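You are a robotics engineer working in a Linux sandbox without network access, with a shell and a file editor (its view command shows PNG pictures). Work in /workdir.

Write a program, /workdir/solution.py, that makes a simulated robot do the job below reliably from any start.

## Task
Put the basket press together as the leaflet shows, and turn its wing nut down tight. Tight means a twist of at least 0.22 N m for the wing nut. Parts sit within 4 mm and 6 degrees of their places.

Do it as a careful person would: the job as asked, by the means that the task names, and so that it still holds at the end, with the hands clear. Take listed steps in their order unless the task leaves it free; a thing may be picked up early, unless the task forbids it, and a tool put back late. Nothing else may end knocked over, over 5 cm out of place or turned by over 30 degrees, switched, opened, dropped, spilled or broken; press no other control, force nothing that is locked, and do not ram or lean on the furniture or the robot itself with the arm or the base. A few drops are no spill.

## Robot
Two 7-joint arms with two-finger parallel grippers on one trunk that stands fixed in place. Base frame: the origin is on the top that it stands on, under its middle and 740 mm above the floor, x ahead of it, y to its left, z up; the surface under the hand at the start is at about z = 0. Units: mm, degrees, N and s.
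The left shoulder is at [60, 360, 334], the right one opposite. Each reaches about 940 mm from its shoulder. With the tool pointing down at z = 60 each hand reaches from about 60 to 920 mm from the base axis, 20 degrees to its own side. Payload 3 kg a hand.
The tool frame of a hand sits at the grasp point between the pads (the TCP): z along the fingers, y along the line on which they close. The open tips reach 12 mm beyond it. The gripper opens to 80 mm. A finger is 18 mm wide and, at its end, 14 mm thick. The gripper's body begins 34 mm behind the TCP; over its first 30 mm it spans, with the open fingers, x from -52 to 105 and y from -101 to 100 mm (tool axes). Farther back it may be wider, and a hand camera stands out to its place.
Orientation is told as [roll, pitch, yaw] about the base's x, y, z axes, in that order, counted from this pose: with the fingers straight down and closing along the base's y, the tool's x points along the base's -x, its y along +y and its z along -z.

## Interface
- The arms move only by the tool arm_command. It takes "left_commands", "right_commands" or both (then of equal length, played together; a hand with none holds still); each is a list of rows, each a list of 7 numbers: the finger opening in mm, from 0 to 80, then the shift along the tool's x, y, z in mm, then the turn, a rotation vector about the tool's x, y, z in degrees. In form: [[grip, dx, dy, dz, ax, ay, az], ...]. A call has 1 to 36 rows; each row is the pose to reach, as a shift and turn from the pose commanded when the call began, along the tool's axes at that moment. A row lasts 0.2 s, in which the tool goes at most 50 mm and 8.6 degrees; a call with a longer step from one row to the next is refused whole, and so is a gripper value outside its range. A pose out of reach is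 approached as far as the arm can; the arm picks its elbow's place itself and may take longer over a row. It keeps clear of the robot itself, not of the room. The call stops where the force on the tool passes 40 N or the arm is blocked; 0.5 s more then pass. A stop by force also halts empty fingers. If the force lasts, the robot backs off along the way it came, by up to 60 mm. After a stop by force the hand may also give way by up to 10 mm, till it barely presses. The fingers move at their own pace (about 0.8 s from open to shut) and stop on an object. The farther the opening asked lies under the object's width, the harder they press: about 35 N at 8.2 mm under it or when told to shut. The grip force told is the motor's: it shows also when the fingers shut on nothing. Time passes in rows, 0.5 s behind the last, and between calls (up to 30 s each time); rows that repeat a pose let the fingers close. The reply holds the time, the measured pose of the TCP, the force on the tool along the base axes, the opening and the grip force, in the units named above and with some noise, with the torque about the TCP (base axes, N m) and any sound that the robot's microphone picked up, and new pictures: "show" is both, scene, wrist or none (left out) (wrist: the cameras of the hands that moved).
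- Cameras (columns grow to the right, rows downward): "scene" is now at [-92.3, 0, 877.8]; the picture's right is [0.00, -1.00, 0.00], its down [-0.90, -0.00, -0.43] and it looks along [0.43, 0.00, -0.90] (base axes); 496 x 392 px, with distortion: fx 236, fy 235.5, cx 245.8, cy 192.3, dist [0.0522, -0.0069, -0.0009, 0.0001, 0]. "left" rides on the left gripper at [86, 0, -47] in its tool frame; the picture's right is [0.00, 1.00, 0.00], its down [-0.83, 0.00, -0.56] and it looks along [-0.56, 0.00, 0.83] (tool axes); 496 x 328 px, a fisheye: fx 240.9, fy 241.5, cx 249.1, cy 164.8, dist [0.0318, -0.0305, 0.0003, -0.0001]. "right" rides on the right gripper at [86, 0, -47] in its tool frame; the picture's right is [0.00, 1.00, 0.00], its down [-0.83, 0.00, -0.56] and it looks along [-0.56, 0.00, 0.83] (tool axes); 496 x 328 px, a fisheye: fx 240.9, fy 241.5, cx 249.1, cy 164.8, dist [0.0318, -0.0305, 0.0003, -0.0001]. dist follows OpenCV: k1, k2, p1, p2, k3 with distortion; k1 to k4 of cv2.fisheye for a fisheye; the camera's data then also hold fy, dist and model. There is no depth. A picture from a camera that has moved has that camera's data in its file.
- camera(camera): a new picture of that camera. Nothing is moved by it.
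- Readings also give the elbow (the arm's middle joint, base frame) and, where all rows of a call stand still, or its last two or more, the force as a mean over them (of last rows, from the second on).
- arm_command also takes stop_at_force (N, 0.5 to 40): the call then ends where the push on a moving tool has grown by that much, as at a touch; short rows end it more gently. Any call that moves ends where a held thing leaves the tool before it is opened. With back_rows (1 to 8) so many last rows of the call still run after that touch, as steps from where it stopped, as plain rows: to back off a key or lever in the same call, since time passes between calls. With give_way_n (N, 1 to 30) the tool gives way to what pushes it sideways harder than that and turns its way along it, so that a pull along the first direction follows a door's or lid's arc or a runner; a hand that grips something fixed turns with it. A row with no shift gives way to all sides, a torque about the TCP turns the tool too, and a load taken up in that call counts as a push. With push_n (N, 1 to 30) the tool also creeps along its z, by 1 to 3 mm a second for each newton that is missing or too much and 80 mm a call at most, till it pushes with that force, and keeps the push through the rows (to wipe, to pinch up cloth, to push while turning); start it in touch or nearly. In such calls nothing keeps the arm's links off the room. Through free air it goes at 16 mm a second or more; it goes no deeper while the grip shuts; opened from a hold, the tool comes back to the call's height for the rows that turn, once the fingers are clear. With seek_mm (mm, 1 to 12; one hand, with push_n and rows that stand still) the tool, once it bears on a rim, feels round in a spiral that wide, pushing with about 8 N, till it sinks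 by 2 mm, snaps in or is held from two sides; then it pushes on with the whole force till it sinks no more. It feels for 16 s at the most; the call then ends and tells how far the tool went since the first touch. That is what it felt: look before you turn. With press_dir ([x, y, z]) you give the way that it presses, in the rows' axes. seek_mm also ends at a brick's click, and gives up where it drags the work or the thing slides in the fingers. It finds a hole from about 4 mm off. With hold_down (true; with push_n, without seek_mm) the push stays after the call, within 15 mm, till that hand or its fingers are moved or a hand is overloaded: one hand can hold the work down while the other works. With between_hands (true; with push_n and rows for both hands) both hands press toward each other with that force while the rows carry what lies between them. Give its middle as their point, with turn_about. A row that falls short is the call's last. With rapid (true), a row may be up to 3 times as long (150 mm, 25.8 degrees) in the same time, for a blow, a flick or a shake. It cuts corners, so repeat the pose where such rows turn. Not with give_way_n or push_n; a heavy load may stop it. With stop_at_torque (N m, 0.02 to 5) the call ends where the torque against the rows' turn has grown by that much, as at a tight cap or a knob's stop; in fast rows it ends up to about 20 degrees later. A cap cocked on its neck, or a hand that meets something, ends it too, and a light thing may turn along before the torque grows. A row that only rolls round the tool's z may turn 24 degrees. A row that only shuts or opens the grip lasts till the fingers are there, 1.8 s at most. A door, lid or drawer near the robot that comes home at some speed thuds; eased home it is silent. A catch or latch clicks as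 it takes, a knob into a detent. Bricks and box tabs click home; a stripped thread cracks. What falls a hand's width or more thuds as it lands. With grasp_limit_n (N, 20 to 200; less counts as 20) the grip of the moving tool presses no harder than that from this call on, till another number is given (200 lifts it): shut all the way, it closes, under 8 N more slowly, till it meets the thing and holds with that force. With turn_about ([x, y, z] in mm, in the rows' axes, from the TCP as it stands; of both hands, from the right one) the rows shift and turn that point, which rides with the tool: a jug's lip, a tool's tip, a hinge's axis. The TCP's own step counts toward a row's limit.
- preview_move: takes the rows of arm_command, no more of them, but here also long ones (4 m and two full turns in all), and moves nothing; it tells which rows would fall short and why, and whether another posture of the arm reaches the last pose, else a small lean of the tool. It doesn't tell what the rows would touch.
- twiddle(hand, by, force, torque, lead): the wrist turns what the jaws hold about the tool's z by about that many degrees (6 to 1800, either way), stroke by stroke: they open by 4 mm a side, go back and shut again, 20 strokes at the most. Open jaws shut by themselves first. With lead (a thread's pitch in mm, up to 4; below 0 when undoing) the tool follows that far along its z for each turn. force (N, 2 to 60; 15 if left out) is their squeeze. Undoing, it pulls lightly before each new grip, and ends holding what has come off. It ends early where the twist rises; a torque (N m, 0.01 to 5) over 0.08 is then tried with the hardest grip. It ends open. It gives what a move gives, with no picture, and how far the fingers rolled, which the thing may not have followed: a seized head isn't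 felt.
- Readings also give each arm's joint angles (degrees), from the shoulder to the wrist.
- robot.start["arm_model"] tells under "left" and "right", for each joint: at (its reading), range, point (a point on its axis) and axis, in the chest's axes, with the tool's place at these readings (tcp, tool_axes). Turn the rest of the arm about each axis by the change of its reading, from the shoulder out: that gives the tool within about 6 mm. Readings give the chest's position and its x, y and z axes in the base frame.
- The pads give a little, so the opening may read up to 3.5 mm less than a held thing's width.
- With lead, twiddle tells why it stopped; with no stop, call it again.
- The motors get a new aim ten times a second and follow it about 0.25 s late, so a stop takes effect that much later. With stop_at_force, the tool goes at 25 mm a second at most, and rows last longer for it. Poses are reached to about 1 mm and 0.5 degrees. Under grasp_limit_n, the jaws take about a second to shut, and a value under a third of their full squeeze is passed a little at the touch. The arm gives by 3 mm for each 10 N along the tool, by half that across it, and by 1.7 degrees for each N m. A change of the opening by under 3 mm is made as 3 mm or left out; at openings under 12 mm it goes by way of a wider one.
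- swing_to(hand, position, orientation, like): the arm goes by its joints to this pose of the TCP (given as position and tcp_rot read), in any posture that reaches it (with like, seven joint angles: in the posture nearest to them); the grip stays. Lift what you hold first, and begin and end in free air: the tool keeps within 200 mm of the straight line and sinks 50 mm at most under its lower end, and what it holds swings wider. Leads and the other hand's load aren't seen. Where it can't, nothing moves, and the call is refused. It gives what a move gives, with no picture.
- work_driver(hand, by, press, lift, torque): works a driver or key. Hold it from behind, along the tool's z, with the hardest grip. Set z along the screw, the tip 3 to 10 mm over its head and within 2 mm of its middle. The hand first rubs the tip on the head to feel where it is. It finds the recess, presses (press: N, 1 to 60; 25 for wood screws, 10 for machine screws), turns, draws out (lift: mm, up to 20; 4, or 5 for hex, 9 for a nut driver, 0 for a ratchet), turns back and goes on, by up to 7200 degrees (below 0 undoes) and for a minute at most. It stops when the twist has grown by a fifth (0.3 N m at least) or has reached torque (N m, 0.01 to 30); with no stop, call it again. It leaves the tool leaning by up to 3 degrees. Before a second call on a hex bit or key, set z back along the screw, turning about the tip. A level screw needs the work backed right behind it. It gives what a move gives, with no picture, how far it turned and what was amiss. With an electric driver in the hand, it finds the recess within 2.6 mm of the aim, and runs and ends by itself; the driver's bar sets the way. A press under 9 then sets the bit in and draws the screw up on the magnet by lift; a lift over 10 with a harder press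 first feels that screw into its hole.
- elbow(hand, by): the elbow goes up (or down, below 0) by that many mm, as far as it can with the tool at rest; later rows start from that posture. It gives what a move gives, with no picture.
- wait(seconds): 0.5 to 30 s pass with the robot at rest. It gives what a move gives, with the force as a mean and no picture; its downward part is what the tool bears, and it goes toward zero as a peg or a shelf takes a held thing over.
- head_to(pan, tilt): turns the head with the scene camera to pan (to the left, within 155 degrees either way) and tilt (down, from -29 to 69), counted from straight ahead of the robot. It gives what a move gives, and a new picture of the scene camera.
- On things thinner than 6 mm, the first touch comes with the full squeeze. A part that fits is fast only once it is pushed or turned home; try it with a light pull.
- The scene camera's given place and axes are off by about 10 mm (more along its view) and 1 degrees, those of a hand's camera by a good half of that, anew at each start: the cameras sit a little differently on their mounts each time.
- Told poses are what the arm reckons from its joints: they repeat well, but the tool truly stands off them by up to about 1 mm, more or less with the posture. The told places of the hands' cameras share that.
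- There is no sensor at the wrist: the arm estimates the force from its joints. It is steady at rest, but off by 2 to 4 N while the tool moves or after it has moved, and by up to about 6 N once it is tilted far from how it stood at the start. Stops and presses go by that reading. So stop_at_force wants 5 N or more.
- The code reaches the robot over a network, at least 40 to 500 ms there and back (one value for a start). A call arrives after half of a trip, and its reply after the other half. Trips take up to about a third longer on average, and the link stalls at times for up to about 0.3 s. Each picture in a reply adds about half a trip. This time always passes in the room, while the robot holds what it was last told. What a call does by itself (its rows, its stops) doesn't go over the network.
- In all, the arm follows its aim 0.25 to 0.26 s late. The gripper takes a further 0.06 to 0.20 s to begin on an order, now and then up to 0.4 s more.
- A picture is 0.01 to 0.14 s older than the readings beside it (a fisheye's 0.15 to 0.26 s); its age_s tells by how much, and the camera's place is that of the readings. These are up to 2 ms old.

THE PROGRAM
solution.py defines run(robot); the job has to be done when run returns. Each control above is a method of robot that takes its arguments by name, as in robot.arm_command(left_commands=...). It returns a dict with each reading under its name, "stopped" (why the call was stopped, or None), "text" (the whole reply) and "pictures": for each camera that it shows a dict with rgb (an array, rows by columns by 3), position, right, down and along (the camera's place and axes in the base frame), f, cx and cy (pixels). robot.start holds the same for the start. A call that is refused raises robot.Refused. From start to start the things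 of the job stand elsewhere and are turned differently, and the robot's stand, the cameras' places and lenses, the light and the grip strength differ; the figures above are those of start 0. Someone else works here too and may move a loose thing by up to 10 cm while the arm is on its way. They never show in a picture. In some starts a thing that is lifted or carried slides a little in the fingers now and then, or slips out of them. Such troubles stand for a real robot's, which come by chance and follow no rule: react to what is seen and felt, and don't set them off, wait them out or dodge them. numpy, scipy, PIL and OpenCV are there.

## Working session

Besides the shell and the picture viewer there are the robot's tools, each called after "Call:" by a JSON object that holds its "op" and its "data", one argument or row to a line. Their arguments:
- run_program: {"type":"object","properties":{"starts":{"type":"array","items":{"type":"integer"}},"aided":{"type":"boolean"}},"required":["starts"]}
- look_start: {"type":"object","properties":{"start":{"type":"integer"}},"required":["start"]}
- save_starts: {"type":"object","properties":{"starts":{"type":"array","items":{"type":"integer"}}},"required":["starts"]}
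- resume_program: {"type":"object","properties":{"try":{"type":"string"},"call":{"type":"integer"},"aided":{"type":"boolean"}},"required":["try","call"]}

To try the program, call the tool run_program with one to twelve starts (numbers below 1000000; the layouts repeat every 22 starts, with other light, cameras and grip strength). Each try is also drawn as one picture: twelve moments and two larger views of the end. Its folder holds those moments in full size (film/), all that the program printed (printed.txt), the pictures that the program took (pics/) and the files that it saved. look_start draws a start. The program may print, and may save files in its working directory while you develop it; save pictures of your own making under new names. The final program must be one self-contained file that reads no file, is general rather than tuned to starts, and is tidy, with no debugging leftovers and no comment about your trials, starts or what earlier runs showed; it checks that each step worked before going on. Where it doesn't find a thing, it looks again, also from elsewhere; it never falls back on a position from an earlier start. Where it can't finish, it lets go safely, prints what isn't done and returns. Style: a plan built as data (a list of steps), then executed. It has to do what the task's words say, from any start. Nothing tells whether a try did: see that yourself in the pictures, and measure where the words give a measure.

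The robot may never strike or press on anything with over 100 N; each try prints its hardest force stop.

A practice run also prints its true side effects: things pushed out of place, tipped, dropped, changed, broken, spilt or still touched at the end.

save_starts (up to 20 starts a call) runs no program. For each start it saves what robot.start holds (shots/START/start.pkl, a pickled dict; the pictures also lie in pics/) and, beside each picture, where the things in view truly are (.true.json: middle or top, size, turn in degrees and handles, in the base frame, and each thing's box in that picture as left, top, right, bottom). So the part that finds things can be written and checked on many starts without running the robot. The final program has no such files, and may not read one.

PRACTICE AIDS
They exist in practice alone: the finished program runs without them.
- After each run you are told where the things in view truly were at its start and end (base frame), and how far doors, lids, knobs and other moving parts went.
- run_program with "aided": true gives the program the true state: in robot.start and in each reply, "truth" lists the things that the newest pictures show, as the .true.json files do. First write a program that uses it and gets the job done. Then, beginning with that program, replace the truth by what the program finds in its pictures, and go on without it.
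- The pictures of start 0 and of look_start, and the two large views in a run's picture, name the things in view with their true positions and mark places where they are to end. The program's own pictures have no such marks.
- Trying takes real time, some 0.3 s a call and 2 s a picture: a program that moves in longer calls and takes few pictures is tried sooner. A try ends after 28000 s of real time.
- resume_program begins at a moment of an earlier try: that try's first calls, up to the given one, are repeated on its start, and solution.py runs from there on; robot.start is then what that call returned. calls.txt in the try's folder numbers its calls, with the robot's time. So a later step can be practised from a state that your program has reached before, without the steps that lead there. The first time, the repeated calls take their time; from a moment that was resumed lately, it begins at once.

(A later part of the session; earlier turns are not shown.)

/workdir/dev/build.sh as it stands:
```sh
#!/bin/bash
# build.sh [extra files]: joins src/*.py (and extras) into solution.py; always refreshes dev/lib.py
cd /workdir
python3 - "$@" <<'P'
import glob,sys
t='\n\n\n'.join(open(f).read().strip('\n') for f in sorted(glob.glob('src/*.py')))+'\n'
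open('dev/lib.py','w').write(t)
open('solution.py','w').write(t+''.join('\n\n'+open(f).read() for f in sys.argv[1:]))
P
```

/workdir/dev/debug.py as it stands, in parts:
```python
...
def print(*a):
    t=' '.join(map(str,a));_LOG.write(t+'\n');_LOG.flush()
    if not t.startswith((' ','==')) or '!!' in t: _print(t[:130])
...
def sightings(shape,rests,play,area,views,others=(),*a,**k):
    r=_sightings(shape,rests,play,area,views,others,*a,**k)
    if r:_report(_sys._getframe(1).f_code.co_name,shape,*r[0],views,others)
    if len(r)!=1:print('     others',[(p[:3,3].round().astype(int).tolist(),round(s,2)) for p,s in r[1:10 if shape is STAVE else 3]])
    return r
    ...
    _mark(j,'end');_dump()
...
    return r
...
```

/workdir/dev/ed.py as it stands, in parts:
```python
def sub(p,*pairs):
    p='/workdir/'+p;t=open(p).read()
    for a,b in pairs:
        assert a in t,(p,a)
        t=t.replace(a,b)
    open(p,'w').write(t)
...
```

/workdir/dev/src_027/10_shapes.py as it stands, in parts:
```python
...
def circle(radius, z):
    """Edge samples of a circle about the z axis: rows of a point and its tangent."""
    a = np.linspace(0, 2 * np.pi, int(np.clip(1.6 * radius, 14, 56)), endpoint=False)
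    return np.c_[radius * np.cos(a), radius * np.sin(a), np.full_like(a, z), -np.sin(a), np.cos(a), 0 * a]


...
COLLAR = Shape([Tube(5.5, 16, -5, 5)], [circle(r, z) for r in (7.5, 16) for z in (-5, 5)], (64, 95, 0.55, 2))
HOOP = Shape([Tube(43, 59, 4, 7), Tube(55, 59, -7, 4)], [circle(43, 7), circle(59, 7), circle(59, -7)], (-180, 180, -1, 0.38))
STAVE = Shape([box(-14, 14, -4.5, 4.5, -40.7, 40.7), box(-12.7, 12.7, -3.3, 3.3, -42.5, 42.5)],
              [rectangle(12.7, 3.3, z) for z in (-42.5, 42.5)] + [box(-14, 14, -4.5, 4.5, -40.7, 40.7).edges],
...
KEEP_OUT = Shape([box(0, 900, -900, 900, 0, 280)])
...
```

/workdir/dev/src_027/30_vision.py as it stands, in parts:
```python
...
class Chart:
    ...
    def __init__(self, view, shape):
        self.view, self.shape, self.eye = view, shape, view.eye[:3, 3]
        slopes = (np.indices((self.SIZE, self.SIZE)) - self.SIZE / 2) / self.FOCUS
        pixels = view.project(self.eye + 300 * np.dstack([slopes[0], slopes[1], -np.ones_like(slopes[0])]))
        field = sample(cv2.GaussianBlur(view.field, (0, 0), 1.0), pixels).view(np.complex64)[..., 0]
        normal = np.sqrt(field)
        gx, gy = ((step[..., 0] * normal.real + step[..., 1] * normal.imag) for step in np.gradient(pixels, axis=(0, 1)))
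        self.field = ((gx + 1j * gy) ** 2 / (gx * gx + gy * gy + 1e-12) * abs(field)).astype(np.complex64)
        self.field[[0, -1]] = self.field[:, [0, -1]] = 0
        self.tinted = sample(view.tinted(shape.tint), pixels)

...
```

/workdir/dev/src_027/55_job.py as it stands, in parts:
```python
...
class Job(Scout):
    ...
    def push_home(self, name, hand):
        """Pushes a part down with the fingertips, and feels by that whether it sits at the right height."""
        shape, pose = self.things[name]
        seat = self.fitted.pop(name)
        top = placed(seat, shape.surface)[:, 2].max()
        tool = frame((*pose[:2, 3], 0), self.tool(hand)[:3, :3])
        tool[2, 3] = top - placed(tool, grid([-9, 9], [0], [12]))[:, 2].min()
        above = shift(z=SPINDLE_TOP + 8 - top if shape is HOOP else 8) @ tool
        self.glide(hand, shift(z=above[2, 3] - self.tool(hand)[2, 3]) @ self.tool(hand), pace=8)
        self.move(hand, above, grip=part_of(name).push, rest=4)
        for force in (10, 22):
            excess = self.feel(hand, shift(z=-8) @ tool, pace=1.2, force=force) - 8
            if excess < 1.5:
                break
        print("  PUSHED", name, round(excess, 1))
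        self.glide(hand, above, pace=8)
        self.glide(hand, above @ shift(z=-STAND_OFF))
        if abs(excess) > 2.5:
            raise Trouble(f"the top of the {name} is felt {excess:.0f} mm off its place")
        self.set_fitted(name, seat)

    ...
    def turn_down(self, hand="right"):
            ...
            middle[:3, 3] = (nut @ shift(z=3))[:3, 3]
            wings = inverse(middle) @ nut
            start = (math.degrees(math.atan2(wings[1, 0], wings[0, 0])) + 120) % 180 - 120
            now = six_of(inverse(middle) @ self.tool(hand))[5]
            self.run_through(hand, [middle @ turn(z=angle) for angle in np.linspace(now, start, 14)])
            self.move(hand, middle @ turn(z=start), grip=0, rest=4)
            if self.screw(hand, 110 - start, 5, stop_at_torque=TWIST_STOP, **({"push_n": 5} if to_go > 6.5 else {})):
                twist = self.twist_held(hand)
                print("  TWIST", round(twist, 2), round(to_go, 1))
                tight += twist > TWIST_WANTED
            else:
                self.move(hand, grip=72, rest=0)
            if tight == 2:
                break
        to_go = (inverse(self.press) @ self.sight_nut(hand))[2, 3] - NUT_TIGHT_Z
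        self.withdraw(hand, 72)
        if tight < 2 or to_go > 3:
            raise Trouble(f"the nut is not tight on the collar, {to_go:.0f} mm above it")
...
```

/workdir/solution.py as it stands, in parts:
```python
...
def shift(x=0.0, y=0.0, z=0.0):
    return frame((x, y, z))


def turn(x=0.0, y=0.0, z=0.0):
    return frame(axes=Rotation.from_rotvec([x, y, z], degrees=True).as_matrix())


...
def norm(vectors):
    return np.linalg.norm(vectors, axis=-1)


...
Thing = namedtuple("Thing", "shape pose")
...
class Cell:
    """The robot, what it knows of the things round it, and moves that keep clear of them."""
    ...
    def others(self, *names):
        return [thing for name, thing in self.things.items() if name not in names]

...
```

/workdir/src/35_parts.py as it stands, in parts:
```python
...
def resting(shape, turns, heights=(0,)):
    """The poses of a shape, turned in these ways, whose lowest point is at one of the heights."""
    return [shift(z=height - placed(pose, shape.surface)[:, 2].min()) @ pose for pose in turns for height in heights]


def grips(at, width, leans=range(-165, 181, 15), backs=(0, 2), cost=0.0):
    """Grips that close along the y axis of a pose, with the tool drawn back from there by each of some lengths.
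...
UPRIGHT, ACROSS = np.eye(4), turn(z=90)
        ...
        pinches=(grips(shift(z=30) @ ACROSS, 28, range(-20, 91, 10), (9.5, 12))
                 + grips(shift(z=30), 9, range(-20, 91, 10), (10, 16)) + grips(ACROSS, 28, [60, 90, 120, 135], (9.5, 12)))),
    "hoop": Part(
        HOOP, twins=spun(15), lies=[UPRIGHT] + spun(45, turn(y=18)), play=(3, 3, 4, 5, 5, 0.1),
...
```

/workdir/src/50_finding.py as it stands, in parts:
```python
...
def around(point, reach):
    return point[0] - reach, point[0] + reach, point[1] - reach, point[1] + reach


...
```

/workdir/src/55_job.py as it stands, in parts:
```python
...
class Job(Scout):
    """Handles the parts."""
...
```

```bash
cd /workdir && cat src/40_motion.py src/45_planning.py
```

```text
# ---------------------------------------------------------------- moving

EASY_POSTURE = np.array([0, -10, 0, 130, 0, 60, -45])
PARKED = np.array([-35, -20, 0, 125, 0, 75, -45])
Thing = namedtuple("Thing", "shape pose")


def strain(postures):
    """How awkward each posture is."""
    to_limit = np.minimum(postures - JOINT_RANGE[:, 0], JOINT_RANGE[:, 1] - postures)
    return (((postures - EASY_POSTURE) / (90, 70, 60, 90, 70, 90, 150)) ** 2
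            + 2 * np.exp(-to_limit / (10, 10, 10, 3, 10, 10, 15))).sum(1)


class Cell:
    """The robot, what it knows of the things round it, and moves that keep clear of them."""

    def __init__(self, robot):
        self.robot, self.reply = robot, robot.start
        self.things, self.held, self.random = {}, {}, np.random.default_rng(0)
        self.grip = {hand: 80.0 for hand in OTHER}
        self.mount = {hand: CAMERA_MOUNT for hand in OTHER}

    def tool(self, hand):
        return tool_pose(self.reply[hand + "_position"], self.reply[hand + "_tcp_rot"])

    def posture(self, hand):
        return np.array(self.reply[hand + "_joint angles"], float)

    def opening(self, hand):
        return self.reply[hand + "_gripper_width"]

    def others(self, *names):
        return [thing for name, thing in self.things.items() if name not in names]

    def look(self, hand):
        picture = self.robot.camera(camera=hand)["pictures"][hand]
        return View(picture, self.tool(hand), self.mount[hand], self.opening(hand))

    def run_through(self, hand, poses, **options):
        """Takes the tool through some poses, one for each row. Tells why it stopped short, if it did."""
        rows = [[self.grip[hand], *six_of(inverse(self.tool(hand)) @ pose).tolist()] for pose in poses]
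        self.reply = self.robot.arm_command(**{hand + "_commands": rows}, **options)
        return self.reply["stopped"]

    def move(self, hand, pose=None, grip=None, pace=25.0, rest=1, **options):
        """Goes straight to a pose at pace mm a row and rests there for some rows."""
        self.grip[hand] = self.grip[hand] if grip is None else float(np.clip(grip, 0, 80))
        six = np.zeros(6) if pose is None else six_of(inverse(self.tool(hand)) @ pose)
        count = min(36 - rest, max(1, math.ceil(norm(six[:3]) / pace), math.ceil(norm(six[3:]) / 8)))
        shares = np.minimum(1, np.arange(1, count + rest + 1) / count)
        return self.run_through(hand, self.tool(hand) @ step_of(np.outer(shares, six)), **options)

    def glide(self, hand, pose, pace=20.0):
        """Goes straight to a pose through free air."""
        if self.move(hand, pose, pace=pace):
            raise Trouble(self.reply["stopped"])

    def feel(self, hand, pose, pace=2.0, force=10):
        """Goes slowly toward a pose till something holds the hand back. Tells how far short of it that is."""
        short, way = np.inf, unit((pose - self.tool(hand))[:3, 3])
        for _ in range(5):
            stopped = self.move(hand, pose, pace=pace, stop_at_force=force)
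            short, before = (pose - self.tool(hand))[:3, 3] @ way, short
            if not stopped or short > before - 1:
                break
        return short

    def in_free_air(self, hand, pose):
        """The pose, or the lowest one above it, at which the hand and its load are well clear of all things."""
        points = [finger_points(self.opening(hand)), HAND_BODY[::3]]
        if hand in self.held:
            points.append(placed(self.held[hand].pose, self.held[hand].shape.surface))
        for rise in range(0, 200, 10):
            if distance_to(self.others(), placed(shift(z=rise) @ pose, np.vstack(points))).min() > 32:
                return shift(z=rise) @ pose
        return pose

    def clearance(self, hand, postures, at_work=False):
        """For each posture, by how much each bit of the arm is clear. At work the hand may come near things."""
        balls, tools = arm_balls(hand, postures), link_poses(hand, postures)[:, 6]
        outer, inner, on_hand = BALL_LINK >= 4, BALL_LINK <= 1, (BALL_LINK == 6) & (BALLS[:, 3] > -100)
        on_arm = (BALL_LINK >= 2) & ~on_hand
        swept = on_arm if at_work else on_arm | on_hand
        other = arm_balls(OTHER[hand], PARKED if at_work else self.posture(OTHER[hand]))[0]
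        room = np.minimum(distance_to(self.others(), balls[:, swept], 110.0), balls[:, swept, 2])
        own = norm(balls[:, outer, None] - balls[:, None, inner]) - BALL_RADIUS[inner]
        gaps = [room - BALL_RADIUS[swept] - 10,
                own.min(2) - BALL_RADIUS[outer] - 22,
                distance_to(TRUNK, balls[:, on_arm], 110.0) - BALL_RADIUS[on_arm] - TRUNK_MARGIN,
                (norm(balls[:, :, None] - other) - BALL_RADIUS).min(2) - BALL_RADIUS - 40]
        if not at_work:
            gaps.append(trunk_gap(tools, self.opening(hand))[:, None])
        if hand in self.held and not at_work:
            load = placed(tools @ self.held[hand].pose, self.held[hand].shape.surface[::4])
            gaps.append(np.minimum(distance_to(self.others() + TRUNK, load), load[..., 2]) - 10)
        return np.hstack(gaps)

    def choose_posture(self, hand, poses):
        """The easiest posture for the first of some poses from which the arm can go on to the rest, and its cost."""
        later = cost = None
        for pose in poses[::-1]:
            postures = postures_for(hand, pose)
            own = strain(postures)
            postures, own = postures[own < 12], own[own < 12]
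            if not len(postures) or trunk_gap(pose, 0) < 0:
                return None, np.inf
            gap = self.clearance(hand, postures, at_work=True).min(1)
            own += np.where(gap < 0, np.inf, 3 * np.exp(-gap.clip(0) / 10))
            if later is not None:
                own = own + (cost + (norm(postures[:, None] - later) / 50) ** 2).min(1)
            later, cost = postures, own
        return later[cost.argmin()], cost.min() / len(poses)

    def route(self, hand, goal, roundabout):
        """Postures that lead from the present one to the goal with everything clear."""
        start = self.posture(hand)
        at_ends = self.clearance(hand, np.array([start, goal])) - 3

        def clear(way, margin):
            path = np.vstack([np.linspace(a, b, 2 + int(abs(b - a).max() / 3)) for a, b in zip(way, way[1:])])
            gone = np.r_[0, np.cumsum(norm(np.diff(link_poses(hand, path)[:, 6, :3, 3], axis=0)))][:, None]
            needed = np.minimum(at_ends[0] + gone / 10, at_ends[1] + (gone[-1] - gone) / 10).clip(max=margin)
            return (self.clearance(hand, path) >= needed).all()

        def raised(posture, height):
            pose = shift(z=height) @ link_poses(hand, posture)[0, 6]
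            postures = np.vstack([postures_for(hand, pose), EASY_POSTURE])
            return postures[norm(postures - posture).argmin()]
        ways = [[]]
        for height in (60, 120, 200):
            ways += [[raised((start + goal) / 2, height)], [raised(start, height)], [raised(goal, height)],
                     [raised(start, height), raised(goal, height)]]
        ways = [] if roundabout else ways + [[EASY_POSTURE], [raised(start, 120), EASY_POSTURE, raised(goal, 120)]]
        ways += [[(start + goal + EASY_POSTURE) / 3 + self.random.normal(size=7) * 20] for _ in range(60)]
        ways += [list((np.array([start, goal]) + EASY_POSTURE) / 2 + self.random.normal(size=(2, 7)) * 20)
                 for _ in range(60)]
        for margin, count in ((15, 13), (3, len(ways))):
            for between in ways[:count]:
                if clear([start, *between, goal], margin):
                    return [*between, goal]
        raise NoWay(f"no clear way for the {hand} arm")

    def swing(self, hand, posture):
        """Goes by the joints to a posture, in hops so short that the robot takes no other way."""
        start = self.posture(hand)
        hops = math.ceil((abs(posture - start) / (60, 45, 60, 45, 90, 90, 180)).max() - 0.01)
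        for like in np.linspace(start, posture, hops + 1)[1:]:
            pose = link_poses(hand, like)[0, 6]
            self.reply = self.robot.swing_to(hand=hand, position=pose[:3, 3].tolist(), like=like.tolist(),
                                             orientation=orientation_of(pose).tolist())
            if self.reply["stopped"]:
                raise Trouble(self.reply["stopped"])

    def travel(self, hand, goal):
        """Brings the arm to a posture."""
        for attempt in range(4):
            free = self.in_free_air(hand, self.tool(hand))
            if free[2, 3] > self.tool(hand)[2, 3]:
                self.glide(hand, free)
            with suppress(self.robot.Refused):
                for posture in self.route(hand, goal, roundabout=attempt > 0):
                    self.swing(hand, posture)
                return
        raise NoWay(f"the robot refuses every way for the {hand} arm")

    def park(self, hand):
        if norm((link_poses(hand, PARKED)[0, 6] - self.tool(hand))[:3, 3]) > 20:
            self.travel(hand, PARKED)

    def go(self, hand, *poses):
        """Brings the tool to the first of some poses, in a posture that suits all of them."""
        entry = self.in_free_air(hand, poses[0])
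        from_above = entry[2, 3] > poses[0][2, 3]
        posture, cost = self.choose_posture(hand, [entry, *poses] if from_above else poses)
        if not np.isfinite(cost):
            raise NoWay(f"the {hand} hand does not reach {poses[0][:3, 3].round()}")
        self.park(OTHER[hand])
        self.travel(hand, posture)
        if from_above:
            self.glide(hand, poses[0])

    def views_of(self, hand, target, distance, count, lean=25):
        """Pictures of a point from well-spread directions, which lean about so far from straight down."""
        if self.grip[hand] < 80 and hand not in self.held:
            self.move(hand, grip=80)
        angles = [(heading, slant) for heading in range(0, 360, 30) for slant in (-30, -15, 5, 25, 45)]
        tools = np.array([viewpoint(target, distance, *pair) for pair in angles])
        ways = (tools @ CAMERA_MOUNT)[:, :3, 2]
        sight = target - ways[:, None] * np.arange(45, distance, 8)[:, None]
        costs = np.array([strain(postures_for(hand, tool)).min(initial=np.inf) + ((abs(slant) - lean) / 20) ** 2
                          for tool, (_, slant) in zip(tools, angles)])
        costs += 3 * (distance_to(self.others(), sight).min(1) < 5)
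        costs[(np.minimum(*hand_gaps(self.others(), tools, [80], 40.0)) < 40) | (trunk_gap(tools, 80) < 10)] = np.inf
        views = []
        while len(views) < count and np.isfinite(costs.min()):
            best = costs.argmin()
            costs[best] = np.inf
            if self.choose_posture(hand, [tools[best]])[1] < 8:
                with suppress(NoWay):
                    self.go(hand, tools[best])
                    views.append(self.look(hand))
                    costs += 10 * np.exp(-(norm(ways - ways[best]) / 0.45) ** 2)
        if not views:
            raise NoWay(f"the {hand} hand cannot look at {np.round(target)}")
        return views


def hand_gaps(things, tools, openings, limit=15.0):
    """By how much the fingers, and the rest of the hand, are clear of the things and the table at each pose."""
    clouds = placed(tools, np.vstack([finger_points(opening) for opening in openings])), placed(tools, HAND_BODY)
    return [np.minimum(distance_to(things, points, limit), points[..., 2]).min(-1) for points in clouds]


def trunk_gap(tools, opening):
    """By how much the hand, at each pose, is outside the margin round the robot's body."""
    return distance_to(TRUNK, placed(tools, np.vstack([finger_points(opening), HAND_BODY]))).min(-1) - TRUNK_MARGIN


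def viewpoint(target, distance, heading, lean):
    """The tool pose whose camera looks at the target toward a heading, leaning so far from straight down."""
    axes = turn(z=heading) @ turn(y=34 - lean) @ FINGERS_DOWN
    return shift(*target) @ frame(axes=(axes @ CAMERA_MOUNT)[:3, :3]) @ shift(z=-distance) @ inverse(CAMERA_MOUNT)
# ---------------------------------------------------------------- planning a carry

STAND_OFF, HOVER = 55.0, 10.0
# taken: the twin in which the part is gripped. target: the part's pose at the end.
Carry = namedtuple("Carry", "cost name hand grip taken target")


def loose_of(grip):
    return max(14.0, grip.width + 6)


def lifted(tool):
    return shift(z=22) @ tool @ shift(z=-18)


def least_rise(things, tool, grip, entry):
    """How far above a pose the hand has to stop for want of room, when it comes straight down."""
    rises = np.r_[np.arange(0, 20), np.arange(20, entry + HOVER, 4)]
    tools = np.array([shift(z=rise) @ tool for rise in rises])
    fingers_gap, body_gap = hand_gaps(things, tools, (grip.width, loose_of(grip)))
    blocked = np.flatnonzero((fingers_gap < 0.9) | (body_gap < 3))
    return np.r_[rises, np.inf][blocked.max(initial=-1) + 1]


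def ways_to_take(things, part, pose, grip):
    """Each twin in which the hand has room for this grip: its cost, the tool's poses, and the twin."""
    tools = pose @ np.array(part.twins) @ grip.pose
    from_above = tools[:, 2, 2] < -0.3
    tools, twins = tools[from_above], np.array(part.twins)[from_above]
    sweep = tools[:, None] @ np.array([shift(z=-back) for back in (0, 3, 6, 12, 30, STAND_OFF)])
    fingers_gap, body_gap = (gap.min(1) for gap in hand_gaps(things, sweep, [grip.opening]))
    body_gap = np.minimum(body_gap, trunk_gap(sweep, grip.opening).min(1) + 1)
    costs = 3 * np.exp(-body_gap / 6) + 2 * np.exp(-fingers_gap / 1.5)
    return [(costs[k], [tool @ shift(z=-STAND_OFF), tool, lifted(tool)], twins[k])
            for k, tool in enumerate(tools) if fingers_gap[k] > 0.3 and body_gap[k] > 3]


def ways_to_put(things, targets, grip, entry):
    """Each target to which the hand has room to bring a part: its cost, the tool's poses, and the target."""
    ways = []
    for target in targets:
        tool = target @ grip.pose
        rise = least_rise(things, tool, grip, entry) if tool[2, 2] < 0.1 else np.inf
        if rise <= max(entry - 4, 1):
            ways.append((rise / 10, [shift(z=entry + HOVER) @ tool, shift(z=rise) @ tool], target))
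    return ways


def easiest(cell, hand, ways, limit):
    """The cost and the outcome of the way that suits this arm best, if it costs less than the limit."""
    best = (limit, None)
    at_least = [cost + np.mean([strain(postures_for(hand, pose)).min(initial=np.inf) for pose in poses])
                for cost, poses, _ in ways]
    for k in np.argsort(at_least):
        cost, poses, outcome = ways[k]
        if at_least[k] < best[0]:
            best = min(best, (cost + cell.choose_posture(hand, poses)[1], outcome), key=lambda way: way[0])
    return best


def plan_carry(cell, name, part, usable, targets, entry):
    """The easiest way to bring a part to one of the targets with one of the usable grips, or None."""
    pose, best = cell.things[name].pose, Carry(30.0, name, None, None, None, None)
    for grip in sorted(usable, key=lambda grip: grip.cost):
        takes = ways_to_take(cell.others(), part, pose, grip) if grip.cost + 1 < best.cost else []
        for hand in sorted(OTHER, reverse=bool(pose[1, 3] < 0)):
            take_cost, taken = easiest(cell, hand, takes, best.cost - grip.cost - 0.5)
            if taken is not None:
                puts = ways_to_put(cell.others(name), targets, grip, entry)
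                put_cost, target = easiest(cell, hand, puts, best.cost - grip.cost - take_cost)
                if target is not None:
                    best = Carry(grip.cost + take_cost + put_cost, name, hand, grip, taken, target)
    return best if best.hand else None


def free_spots(cell, name):
    """A few well-spread places on the table or on the fittings' board that have room for a part."""
    spots = grid(np.arange(240, 520, 20), np.arange(-440, 561 if name in STAVES else 121, 20), [0, 10])
    footprint = spots[:, None] + np.vstack([(0, 0, 0), circle(45, 0)[::4, :3]])
    level_top = abs(np.minimum(distance_to(cell.others(name), footprint + (0, 0, 5)), footprint[..., 2] + 5) - 5) < 1
    room = distance_to(cell.others("board"), spots + (0, 0, 15), 110.0) * level_top.all(1)
    sides = [spots[(room > max(50, room[side].max() - 20)) & side] for side in (spots[:, 1] <= 0, spots[:, 1] > 0)]
    return np.vstack([spread_out(side[np.argsort(abs(side[:, 0] - 420))], 2) for side in sides])


def resting_places(cell, name, thing):
    """Lists of poses in which to put a part down: upright, else nearly so, else on its side, else as it is."""
    spots, choices = free_spots(cell, name), [[UPRIGHT]]
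    if thing.shape is not STAVE:
        choices.append([turn(x=20), turn(y=20)])
    if tilt_of(thing.pose) > 110:
        choices.append([turn(x=90), turn(x=-90)])
    for tilts in choices + [[frame(axes=thing.pose[:3, :3])]]:
        rests = resting(thing.shape, [way for tilt in tilts for way in spun(30, tilt)], [0.2])
        yield [shift(*spot) @ rest for spot in spots for rest in rests]


def could_take(cell, name, pose):
    """Tells whether a hand could take a part, if that lay in this pose."""
    part = part_of(name)
    things = cell.others(name) + [(part.shape, pose)]
    ways = [way for grip in part.grips + part.pinches[::2] for way in ways_to_take(things, part, pose, grip)]
    return any(easiest(cell, hand, ways[::1 + len(ways) // 30], 6)[1] is not None for hand in OTHER)


def ways_out(cell, name):
    """Level shifts by which a part can slide: to where it could be taken, else at least to more room."""
    shape, pose = cell.things[name]
    ways = np.vstack([circle(length, 0)[::2, :3] for length in (20, 45, 70, 100)])
    footprint = placed(pose, shape.surface[::2])
    footprint[:, 2] = footprint[:, 2].min() + 4
    swept = footprint + (np.linspace(0, 1, 15)[:, None, None] * ways)[:, :, None]
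    gaps = distance_to(cell.others(name) + TRUNK, swept, 3.0).min(2)
    near_board = pose[1, 3] + ways[:, 1] > min(pose[1, 3], cell.things["board"].pose[1, 3] - 195)
    ways = ways[(gaps > gaps[0] - 0.1).all(0) & (gaps[-1] > 2) & near_board]
    ends = pose[:3, 3] + np.vstack([(0, 0, 0), ways])
    room = np.minimum(distance_to(cell.others(name, "board"), ends, 200.0),
                      distance_to(TRUNK, ends, 200.0) - TRUNK_MARGIN)
    shifts = [(shift(*ways[k]), room[k + 1] - room[0]) for k in np.argsort(-room[1:])]
    return ([*islice((way for way, _ in shifts if could_take(cell, name, way @ pose)), 6)]
            + [way for way, gain in shifts if gain > 5])


def plan_drag(cell, name):
    """A hand, and the poses between which an edge of its shut fingertips drags a low part into the open; or None."""
    shape, pose = cell.things[name]
    core, top = placed(pose, shape.core)[:, :2], placed(pose, shape.surface)[:, 2].max()
    spots = [pose[:2, 3], *core[np.argsort(norm(core - pose[:2, 3]))[2:24:2]]] if top < 55 else []
    for spot, way in product(spots, ways_out(cell, name)):
        tools = np.array([shift(*spot, top) @ turned @ FINGERS_DOWN @ shift(9 * np.sign(lean), 0, -12)
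                          for lean in (-25, 15, 35, 48, 56, 62) for turned in spun(15, turn(y=lean))])
        paths = np.stack([shift(z=25) @ tools, tools, way @ tools], axis=1)
        gaps = np.minimum.reduce([*hand_gaps(cell.others(name), paths, [0]), trunk_gap(paths, 0) + 3]).min(1)
        roomy = [(3 * math.exp(-gap / 6), list(path), path[1:]) for path, gap in zip(paths, gaps) if gap > 4]
        for hand in sorted(OTHER, reverse=bool(pose[1, 3] < 0)):
            path = easiest(cell, hand, roomy, 15)[1]
            if path is not None:
                return hand, *path
    return None
```

```bash
cd /workdir && cat src/50_finding.py; cat dev/debug.py dev/x0.py dev/ed.py
```

```text
# ---------------------------------------------------------------- finding things

HALVES = {"right": (90, 630, -630, 0), "left": (90, 630, 0, 630)}
LOOKOUTS = {"right": [(230, -200), (440, -200), (440, -360), (440, -520), (230, -520), (230, -360)],
            "left": [(270, 170), (440, 170), (440, 380), (270, 380)]}
PRESS_LEVELS = (20, 32, 45, 117, 135)  # heights at which a part may come to lie on the press
SEEN, SURE = 0.25, 0.4


def around(point, reach):
    return point[0] - reach, point[0] + reach, point[1] - reach, point[1] + reach


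def hand_for(point):
    return "left" if point[1] > 0 else "right"


def surest(what, found):
    """The pose of the likeliest of some sightings, if that is likely enough."""
    if not found or found[0][1] < SEEN:
        raise Trouble(f"the {what} is not seen")
    return found[0][0]


class Scout(Cell):
    """Finds out where the things are, and keeps that up to date."""

    def __init__(self, robot):
        super().__init__(robot)
        self.fitted, self.last_seen = {}, {}
        self.setbacks = 0

    @property
    def press(self):
        return self.things["press"].pose

    def set_press(self, pose):
        self.things["press"] = Thing(PRESS, pose)
        for name, seat in self.fitted.items():
            self.things[name] = Thing(part_of(name).shape, pose @ seat)

    def set_fitted(self, name, seat):
        self.fitted[name] = seat
        self.set_press(self.press)

    def free_seats(self, name):
        return [seat for seat in part_of(name).seats
                if all(norm((seat - taken)[:3, 3]) > 5 for taken in self.fitted.values())]

    def set_part(self, name, pose):
        """Notes where a loose part is seen: upright if it nearly is, and not sunk into what it lies on."""
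        shape = part_of(name).shape
        pose = max((pose @ twin for twin in part_of(name).twins), key=lambda twin: twin[2, 2] > -0.5)
        if shape.radius * norm(pose[:3, 2] - (0, 0, 1)) < 1.8:
            pose = shift(z=pose[2, 3]) @ level(pose)
        points = placed(pose, shape.surface)
        boards = [thing for thing in self.others() if thing.shape in (BOARD, RACK)]
        sunk = -min(0, points[:, 2].min(), distance_to(boards, points).min())
        self.things[name] = Thing(shape, shift(z=min(sunk, 5)) @ pose)
        self.last_seen[name] = pose[:2, 3]

    def elsewhere(self, point):
        """The point itself at a step's first attempt, else one beside it."""
        return point + np.r_[self.random.uniform(-40, 40, 2), 0] * min(self.setbacks, 1)

    def find_press(self):
        """Finds the press and the leaflet from high up, and roughly how the cameras sit on the hands."""
        self.things["unseen"] = Thing(KEEP_OUT, shift(x=420))
        views = []
        for hand, y in (("left", 40), ("right", -40)):
            new = self.views_of(hand, self.elsewhere((300, y, 0)), 430, 1, lean=0)
            self.go(hand, viewpoint(self.elsewhere((560, y, 100)), 420, 0, 36))
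            new.append(self.look(hand))
            self.mount[hand] = mount_from_fingers(CAMERA_MOUNT, new)
            views += new
        for name, shape, rests, area in (
                ("press", PRESS, spun(10, whole=180), (120, 480, -270, 180)),
                ("leaflet", LEAFLET, [turn(z=a) for a in range(-8, 9, 2)], (480, 750, -240, 210))):
            found = sightings(shape, rests, (4, 4, 1, 0.1, 0.1, 2), area, views, count=4)
            self.things[name] = Thing(shape, surest(name, found))
        del self.things["unseen"]

    def measure_press(self, hand, count=2):
        """Looks at the press from several sides; if it has been moved, looks for it. Returns the views."""
        for _ in range(2):
            views = self.views_of(hand, self.press[:3, 3] + (0, 0, 60), 260 if self.fitted else 220, count)
            load = [(shape, view.tool @ pose) for shape, pose in self.held.values() for view in views]
            pose, score = track(PRESS, level(self.press), (3, 3, 1, 0.1, 0.1, 2), views, self.others("press") + load)
            if score > SURE:
                self.set_press(pose)
                return views
            views = self.views_of(hand, self.press[:3, 3], 430, 2, lean=10)
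            rests = [frame(axes=self.press[:3, :3]) @ turn(z=angle) for angle in range(-90, 90, 10)]
            found = sightings(PRESS, rests, (4, 4, 1, 0.1, 0.1, 2), around(self.press[:2, 3], 135), views, count=4)
            self.set_press(surest("press", found))
        raise Trouble("the press is not seen clearly")

    def calibrate(self, hand):
        """Finds from views of the press how exactly a camera sits on its hand."""
        views = self.measure_press(hand, 4)
        self.mount[hand] = fit_mount(self.mount[hand], views, self.press)
        self.set_press(surest("press", [track(PRESS, self.press, (1, 1, 1, 0.1, 0.1, 1), views, rounds=0)]))

    def look_over(self, hand):
        """Views of one side of the table, and the pose of the board there."""
        views = [self.views_of(hand, self.elsewhere((x, y, 20)), 280, 1, lean=0)[0] for x, y in LOOKOUTS[hand]]
        board = surest("board", sightings(BOARD, [turn(z=a) for a in range(-12, 13, 3)], (4, 4, 0.3, 0.05, 0.05, 2),
                                          HALVES[hand], views, count=4))
        self.things["beyond the " + hand] = Thing(KEEP_OUT, board @ turn(z=90 * np.sign(board[1, 3])) @ shift(400, 0, -150))
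        return views, level(board)

    def find_staves(self):
        views, rack = self.look_over("left")
        rest = frame((0, 0, 52.5), rack[:3, :3]) @ ACROSS
        found = sightings(STAVE, [rest], (3, 3, 1, 0.5, 0.5, 0.5), around(rack[:2, 3], 135), views, count=20)
        poses = [pose for pose, score in found[:len(STAVES)] if score > SEEN]
        poses.sort(key=lambda pose: norm((pose - self.press)[:2, 3]))
        self.things.update({name: Thing(STAVE, pose) for name, pose in zip(STAVES, poses)}, rack=Thing(RACK, rack))

    def find_fittings(self):
        views, board = self.look_over("right")
        for name, shape, least in (("glass", GLASS, 0.45), ("holder", HOLDER, 0.53)):
            found = sightings(shape, [UPRIGHT], (2, 2, 2, 0.1, 0.1, 0.1), (90, 630, -810, -270), views)
            self.things.update({f"{name} {k}": Thing(shape, pose) for k, (pose, score) in enumerate(found)
                                if score > least})
        for name in FITTINGS:
            part = PARTS[name]
            found = sightings(part.shape, resting(part.shape, part.lies, [5]), part.play, HALVES["right"], views,
                              self.others(), count=12, crowd=4)
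            self.things.update({name: Thing(part.shape, pose) for pose, score in found[:1] if score > SEEN})
        self.things["board"] = Thing(BOARD, board)

    def inspect(self, name, guess):
        """Looks closely at where a part is thought to be. Tells whether it is there."""
        part = part_of(name)
        self.things[name] = Thing(part.shape, guess)
        try:
            views = self.views_of(hand_for(guess[:3, 3]), guess[:3, 3], 135 + part.shape.radius,
                                  3 if self.setbacks else 2)
        finally:
            del self.things[name]
        rests = resting(part.shape, part.lies, [placed(guess, part.shape.surface)[:, 2].min().clip(2)])
        found = sightings(part.shape, rests, part.play, around(guess[:2, 3], 15), views, self.others(), 6, 6, [guess])
        if found and found[0][1] > SURE:
            self.set_part(name, found[0][0])
        return name in self.things

    def locate(self, name):
        """Finds a loose part: where it was last, else round there, else farther and farther off."""
        part = part_of(name)
        if name in self.things:
            self.last_seen[name] = self.things[name].pose[:2, 3]
            with suppress(NoWay):
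                if self.inspect(name, self.things[name].pose):
                    return
        last = self.last_seen.get(name, np.array((350, 250 if part.shape is STAVE else -250)))
        table = grid([200, 380, 560], np.arange(-540, 541, 180), [0])[:, :2]
        places = [(spot, 135, (3, 14)) for spot in [last, *table]] + 2 * [(self.press[:2, 3], 90, PRESS_LEVELS)]
        seats = [self.press @ seat for seat in self.free_seats(name)]
        for spot, reach, heights in sorted(places, key=lambda place: norm(place[0] - last)):
            with suppress(NoWay):
                aside = (*spot + self.random.uniform(-30, 30, 2), 20)
                views = self.views_of(hand_for(aside), aside, 300, 3, lean=self.random.uniform(10, 30))
                found = sightings(part.shape, resting(part.shape, part.lies, heights), part.play, around(spot, reach),
                                  views, self.others(), 16, 4, [seat for seat in seats if norm(seat[:2, 3] - spot) < 90])
                if any(self.inspect(name, pose) for pose, score in found[:2] if score > SEEN):
                    return
        raise Trouble(f"the {name} is nowhere to be seen")
import pickle as _pk, time as _tm, sys as _sys, os as _os
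np.set_printoptions(precision=1,suppress=True,linewidth=200)
_print=print;_LOG=open('log.txt','w')
def print(*a):
    t=' '.join(map(str,a));_LOG.write(t+'\n');_LOG.flush()
    if not t.startswith((' ','==')) or '!!' in t: _print(t[:130])
_SH={id(v):k for k,v in list(globals().items()) if isinstance(v,Shape)}
_DBG=dict(n=0,calls=0,ims=[],truth={},views=[],t0=_tm.time())
_TN={'PLATE':'pressing plate','COLLAR':'brass collar','NUT':'wing nut','HOOP':'steel hoop','BLOCK':'pressing block','STAVE':'oak stave'}
def _crop(view,shape,pose,others,label):
    px=view.project(placed(pose,shape.surface));c=(px.min(0)+px.max(0))/2;w=min(330,max(60,(px.max(0)-px.min(0)).max()*1.35));sc=240/w
    M=np.float32([[sc,0,120-c[0]*sc],[0,sc,120-c[1]*sc]])
    im=cv2.warpAffine(view.rgb,M,(240,240),flags=cv2.INTER_CUBIC)
    e,_=view.edges_of(shape,pose,others)
    for x,y in view.project(placed(pose,e[:,:3]))*sc+M[:,2]: cv2.circle(im,(int(round(x)),int(round(y))),1 if sc>1.2 else 0,(0,255,0),-1)
    im=np.ascontiguousarray(im[::-1,::-1]);cv2.putText(im,label,(2,12),0,.42,(0,0,0),3);cv2.putText(im,label,(2,12),0,.42,(255,255,255),1)
    return im
def _report(tag,shape,pose,score,views,others,guess=None):
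    n=_SH.get(id(shape),'?');_DBG['n']+=1;e=''
    tr=[t for t in getattr(views[-1],'truth',None) or [] if t['name']==_TN.get(n)]
    if tr:
        t=min(tr,key=lambda t:norm(pose[:3,3]-t['centre']));e=f"err {pose[:3,3]-t['centre']} true tilt {t['tilt']}"
    print(f"  #{_DBG['n']} {tag} {n} {score:.2f} at {pose[:3,3]} tilt {tilt_of(pose):.1f}",'' if guess is None else f"d {six_of(inverse(guess)@pose)}",e)
    for v in best_views(views,pose[:3,3],2): _DBG['ims'].append(_crop(v,shape,pose,others,f"#{_DBG['n']} {tag} {score:.2f}"))
    _DBG['views'].append(dict(n=_DBG['n'],tag=tag,shape=n,pose=pose,guess=guess,score=score,others=[(_SH.get(id(s)),p) for s,p in others],views=[(v.lens,v.eye,getattr(v,'tool',None),v.opening,getattr(v,'truth',None)) for v in views]))
_track=track
def track(shape,guess,spread,views,others=(),*a,**k):
    r=_track(shape,guess,spread,views,others,*a,**k);f=_sys._getframe(1)
    while f.f_code.co_name.startswith('<'): f=f.f_back
    if f.f_code.co_name not in('sightings','follow'): _report(f.f_code.co_name,shape,*r,views,others,guess)
    return r
_follow=follow
def follow(shape,guess,spread,views,others=(),*a,**k):
    r=_follow(shape,guess,spread,views,others,*a,**k);_report(_sys._getframe(1).f_code.co_name,shape,*r,views,others,guess);return r
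_sightings=sightings
def sightings(shape,rests,play,area,views,others=(),*a,**k):
    r=_sightings(shape,rests,play,area,views,others,*a,**k)
    if r:_report(_sys._getframe(1).f_code.co_name,shape,*r[0],views,others)
    if len(r)!=1:print('     others',[(p[:3,3].round().astype(int).tolist(),round(s,2)) for p,s in r[1:10 if shape is STAVE else 3]])
    return r
_plan_carry=plan_carry
def plan_carry(cell,name,part,*a,**k):
    t=_tm.time();r=_plan_carry(cell,name,part,*a,**k)
    print('  plan',name,r and (round(float(r.cost),1),r.hand,'grip',[g.pose is r.grip.pose for g in part.grips+part.pinches].index(True),'to',r.target[:3,3].round().tolist()),f'{_tm.time()-t:.1f}s');return r
_plan_drag=plan_drag
def plan_drag(cell,name):
    t=_tm.time();r=_plan_drag(cell,name);print('  drag',name,r and (r[0],r[1][:3,3].round().tolist(),r[1][:3,2].round(2).tolist(),(r[2]-r[1])[:3,3].round().tolist()),f'{_tm.time()-t:.1f}s');return r
_look=Cell.look
def _look2(self,hand):
    v=_look(self,hand);v.truth=_DBG.get('last',{}).get('truth');return v
Cell.look=_look2
class _Spy:
    def __init__(s,r): s._r=r
    def __getattr__(s,n):
        f=getattr(s._r,n)
        if n in('start','Refused'): return f
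        def g(**k):
            try: r=f(**k)
            except s._r.Refused as e: _DBG['calls']+=0;print('  REFUSED',n,e,'from',_DBG['last'].get(str(k.get('hand'))+'_joint angles'),'to',np.round(k.get('like',0)).tolist(),np.round(k.get('position',0)).tolist());raise
            _DBG['calls']+=1;_DBG['last']=r
            for t in r.get('truth') or []:
                if t['name'] in('basket press','press leaflet','stave board','fittings board'):
                    o=_DBG['truth'].setdefault(t['name'],t)
                    if norm(np.subtract(o['centre'],t['centre']))>1.5 or abs(o['yaw']-t['yaw'])>1.5: print('  !!MOVED' if norm(np.subtract(o['centre'],t['centre']))>3.5 else '  moved',t['name'],o['centre'],o['yaw'],'->',t['centre'],t['yaw'],'by call',_DBG['calls']);_DBG['truth'][t['name']]=t
            if r.get('sound') or r.get('heard'): print('  SOUND',_DBG['calls'],r.get('sound') or r.get('heard'))
            for key in r:
                if key not in s._r.start and not any(w in key for w in('allow','taken','mean','stop')): print('  KEY',_DBG['calls'],key,str(r[key])[:200])
            h=k.get('hand') or ('left' if 'left_commands' in k else 'right')
            opts={a:b for a,b in k.items() if not a.endswith('commands')}
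            if n in('arm_command','twiddle') and (opts or r['stopped'] or 'reach' in r['text'] or k[h+'_commands'][0][0]==0 and not any(k[h+'_commands'][0][1:])):
                print(f"    c{_DBG['calls']} {h[0]} {opts} p{r[h+'_position']} f{r[h+'_force']} t{r[h+'_ft_torque']} w{r[h+'_gripper_width']}",(r['stopped'] or '')[:70],'OUT OF REACH' if 'reach' in r['text'] else '')
            elif r.get('stopped'): print('    STOPPED',n,r['stopped'])
            return r
        return g
def _dump(views=True):
    I=_DBG['ims']
    for k in range(0,len(I),48):
        J=I[k:k+48];J+=[np.zeros_like(J[0])]*(-len(J)%8)
        cv2.imwrite(f'dbg{k//48}.jpg',np.vstack([np.hstack(J[i:i+8]) for i in range(0,len(J),8)])[...,::-1])
    if views:_pk.dump(_DBG['views'],open('views.pkl','wb'))
    print(f"real {_tm.time()-_DBG['t0']:.0f}s cpu {_tm.process_time():.0f}s calls {_DBG['calls']}")
def _state(j):
    return dict(things={k:(_SH[id(t.shape)],t.pose.tolist()) for k,t in j.things.items()},held={k:(_SH[id(t.shape)],t.pose.tolist()) for k,t in j.held.items()},grip=dict(j.grip),
      **{a:{k:v.tolist() for k,v in getattr(j,a).items()} for a in('mount','fitted','last_seen')})
def _mark(j,label):
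    print(f"== {label} after call {_DBG['calls']} clock {j.reply.get('clock')}")
    open(f"state_{_DBG['calls']}.txt",'w').write(repr(_state(j)))
def _restore(robot,S,calls=0):
    j=Job.__new__(Job);j.last_seen={k:np.array(v) for k,v in S.get('last_seen',{}).items()};j.setbacks=0;j.put_off=Counter();j.misses=[];j.carried=None;j.random=np.random.default_rng(0);j.robot=robot;_DBG['calls']=calls;j.reply=robot.wait(seconds=0.5);j.grip=S['grip']
    for a in('things','held'): setattr(j,a,{k:Thing(globals()[s],np.array(p)) for k,(s,p) in S[a].items()})
    for a in('mount','fitted'): setattr(j,a,{k:np.array(v) for k,v in S[a].items()})
    return j
_route=Cell.route
def _route2(self,hand,goal,roundabout):
    try: return _route(self,hand,goal,roundabout)
    except Trouble:
        c=self.clearance(hand,np.array([self.posture(hand),goal]));print('  NOROUTE',hand,self.posture(hand).tolist(),goal.round().tolist(),c.min(1),c.argmin(1));raise
Cell.route=_route2
def _go(j,steps):
    import traceback
    try:
        for s in steps:
            _mark(j,s.words)
            if not j.carry_out(s): print('NOT DONE',s.words);break
        else: print('ALL DONE')
        j.stand_clear()
    except Exception as e: print('FAILED',repr(e));print('  ',[f.name+':'+str(f.lineno) for f in traceback.extract_tb(e.__traceback__)])
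    _mark(j,'end');_dump()
def run(robot):
    _go(Job(_Spy(robot)),PLAN)
def sub(p,*pairs):
    p='/workdir/'+p;t=open(p).read()
    for a,b in pairs:
        assert a in t,(p,a)
        t=t.replace(a,b)
    open(p,'w').write(t)
def between(p,a,b,new):
    p='/workdir/'+p;t=open(p).read();i=t.index(a);j=t.index(b,i+1) if b else len(t)
    open(p,'w').write(t[:i]+new+t[j:])
```

```bash
cd /workdir && export PYTHONPATH=$PYTHONPATH:/workdir/dev OMP_NUM_THREADS=1 && python3 - <<'P'
from ed import *
t=open('/workdir/src/55_job.py').read()
if 'PUSHED' in t:
    sub('src/55_job.py',('        print("  PUSHED", name, round(excess, 1))\n',''),('                print("  TWIST", round(twist, 2), round(to_go, 1))\n',''))
d=open('/workdir/dev/debug.py').read()
if '_twist_held' not in d:
    d+='''_twist_held=Job.twist_held
def _twist2(self,hand):
    r=_twist_held(self,hand);print('  TWIST',round(r,2));return r
Job.twist_held=_twist2
_feel=Cell.feel
def _feel2(self,hand,pose,*a,**k):
    r=_feel(self,hand,pose,*a,**k)
    if _sys._getframe(1).f_code.co_name=='push_home': print('  PUSHED',round(r-8,1))
    return r
Cell.feel=_feel2
'''
    open('/workdir/dev/debug.py','w').write(d)
P
dev/build.sh dev/debug.py dev/x0.py && python3 -c "import ast;ast.parse(open('solution.py').read())" && awk 'length>120{print FILENAME": "FNR": "length}' src/*.py; ls runs | tail -5; df -h /workdir | tail -1
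```

```text
src/10_shapes.py: 120: 126
src/30_vision.py: 188: 121
src/35_parts.py: 60: 124
src/50_finding.py: 109: 124
src/50_finding.py: 165: 121
027_start2
027_start21
027_start4
027_start6
027_start8
/dev/vda        252G  4.6G   77G   6% /
```

```bash
cd /workdir && export PYTHONPATH=$PYTHONPATH:/workdir/dev OMP_NUM_THREADS=1 && python3 - <<'P'
from ed import *
sub('src/10_shapes.py',('circle(59, -7)], (-180, 180, -1, 0.38))','circle(59, -7)],\n             (-180, 180, -1, 0.38))'))
sub('src/30_vision.py',('gx, gy = ((step[..., 0] * normal.real + step[..., 1] * normal.imag) for step in np.gradient(pixels, axis=(0, 1)))','gx, gy = (step[..., 0] * normal.real + step[..., 1] * normal.imag for step in np.gradient(pixels, axis=(0, 1)))'))
sub('src/35_parts.py',('(10, 16)) + grips(ACROSS, 28','(10, 16))\n                 + grips(ACROSS, 28'))
sub('src/50_finding.py',('''        self.things["beyond the " + hand] = Thing(KEEP_OUT, board @ turn(z=90 * np.sign(board[1, 3])) @ shift(400, 0, -150))
''','''        outward = board @ turn(z=90 * np.sign(board[1, 3]))
        self.things["beyond the " + hand] = Thing(KEEP_OUT, outward @ shift(400, 0, -150))
'''),('''                found = sightings(part.shape, resting(part.shape, part.lies, heights), part.play, around(spot, reach),
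                                  views, self.others(), 16, 4, [seat for seat in seats if norm(seat[:2, 3] - spot) < 90])
''','''                guesses = [seat for seat in seats if norm(seat[:2, 3] - spot) < 90]
                found = sightings(part.shape, resting(part.shape, part.lies, heights), part.play, around(spot, reach),
                                  views, self.others(), 16, 4, guesses)
'''))
P
dev/build.sh dev/debug.py dev/x0.py && python3 -c "import ast;ast.parse(open('solution.py').read())" && awk 'length>120{print FILENAME": "FNR": "length}' src/*.py; cp -r src dev/src_028
```

```text
(no output)
```

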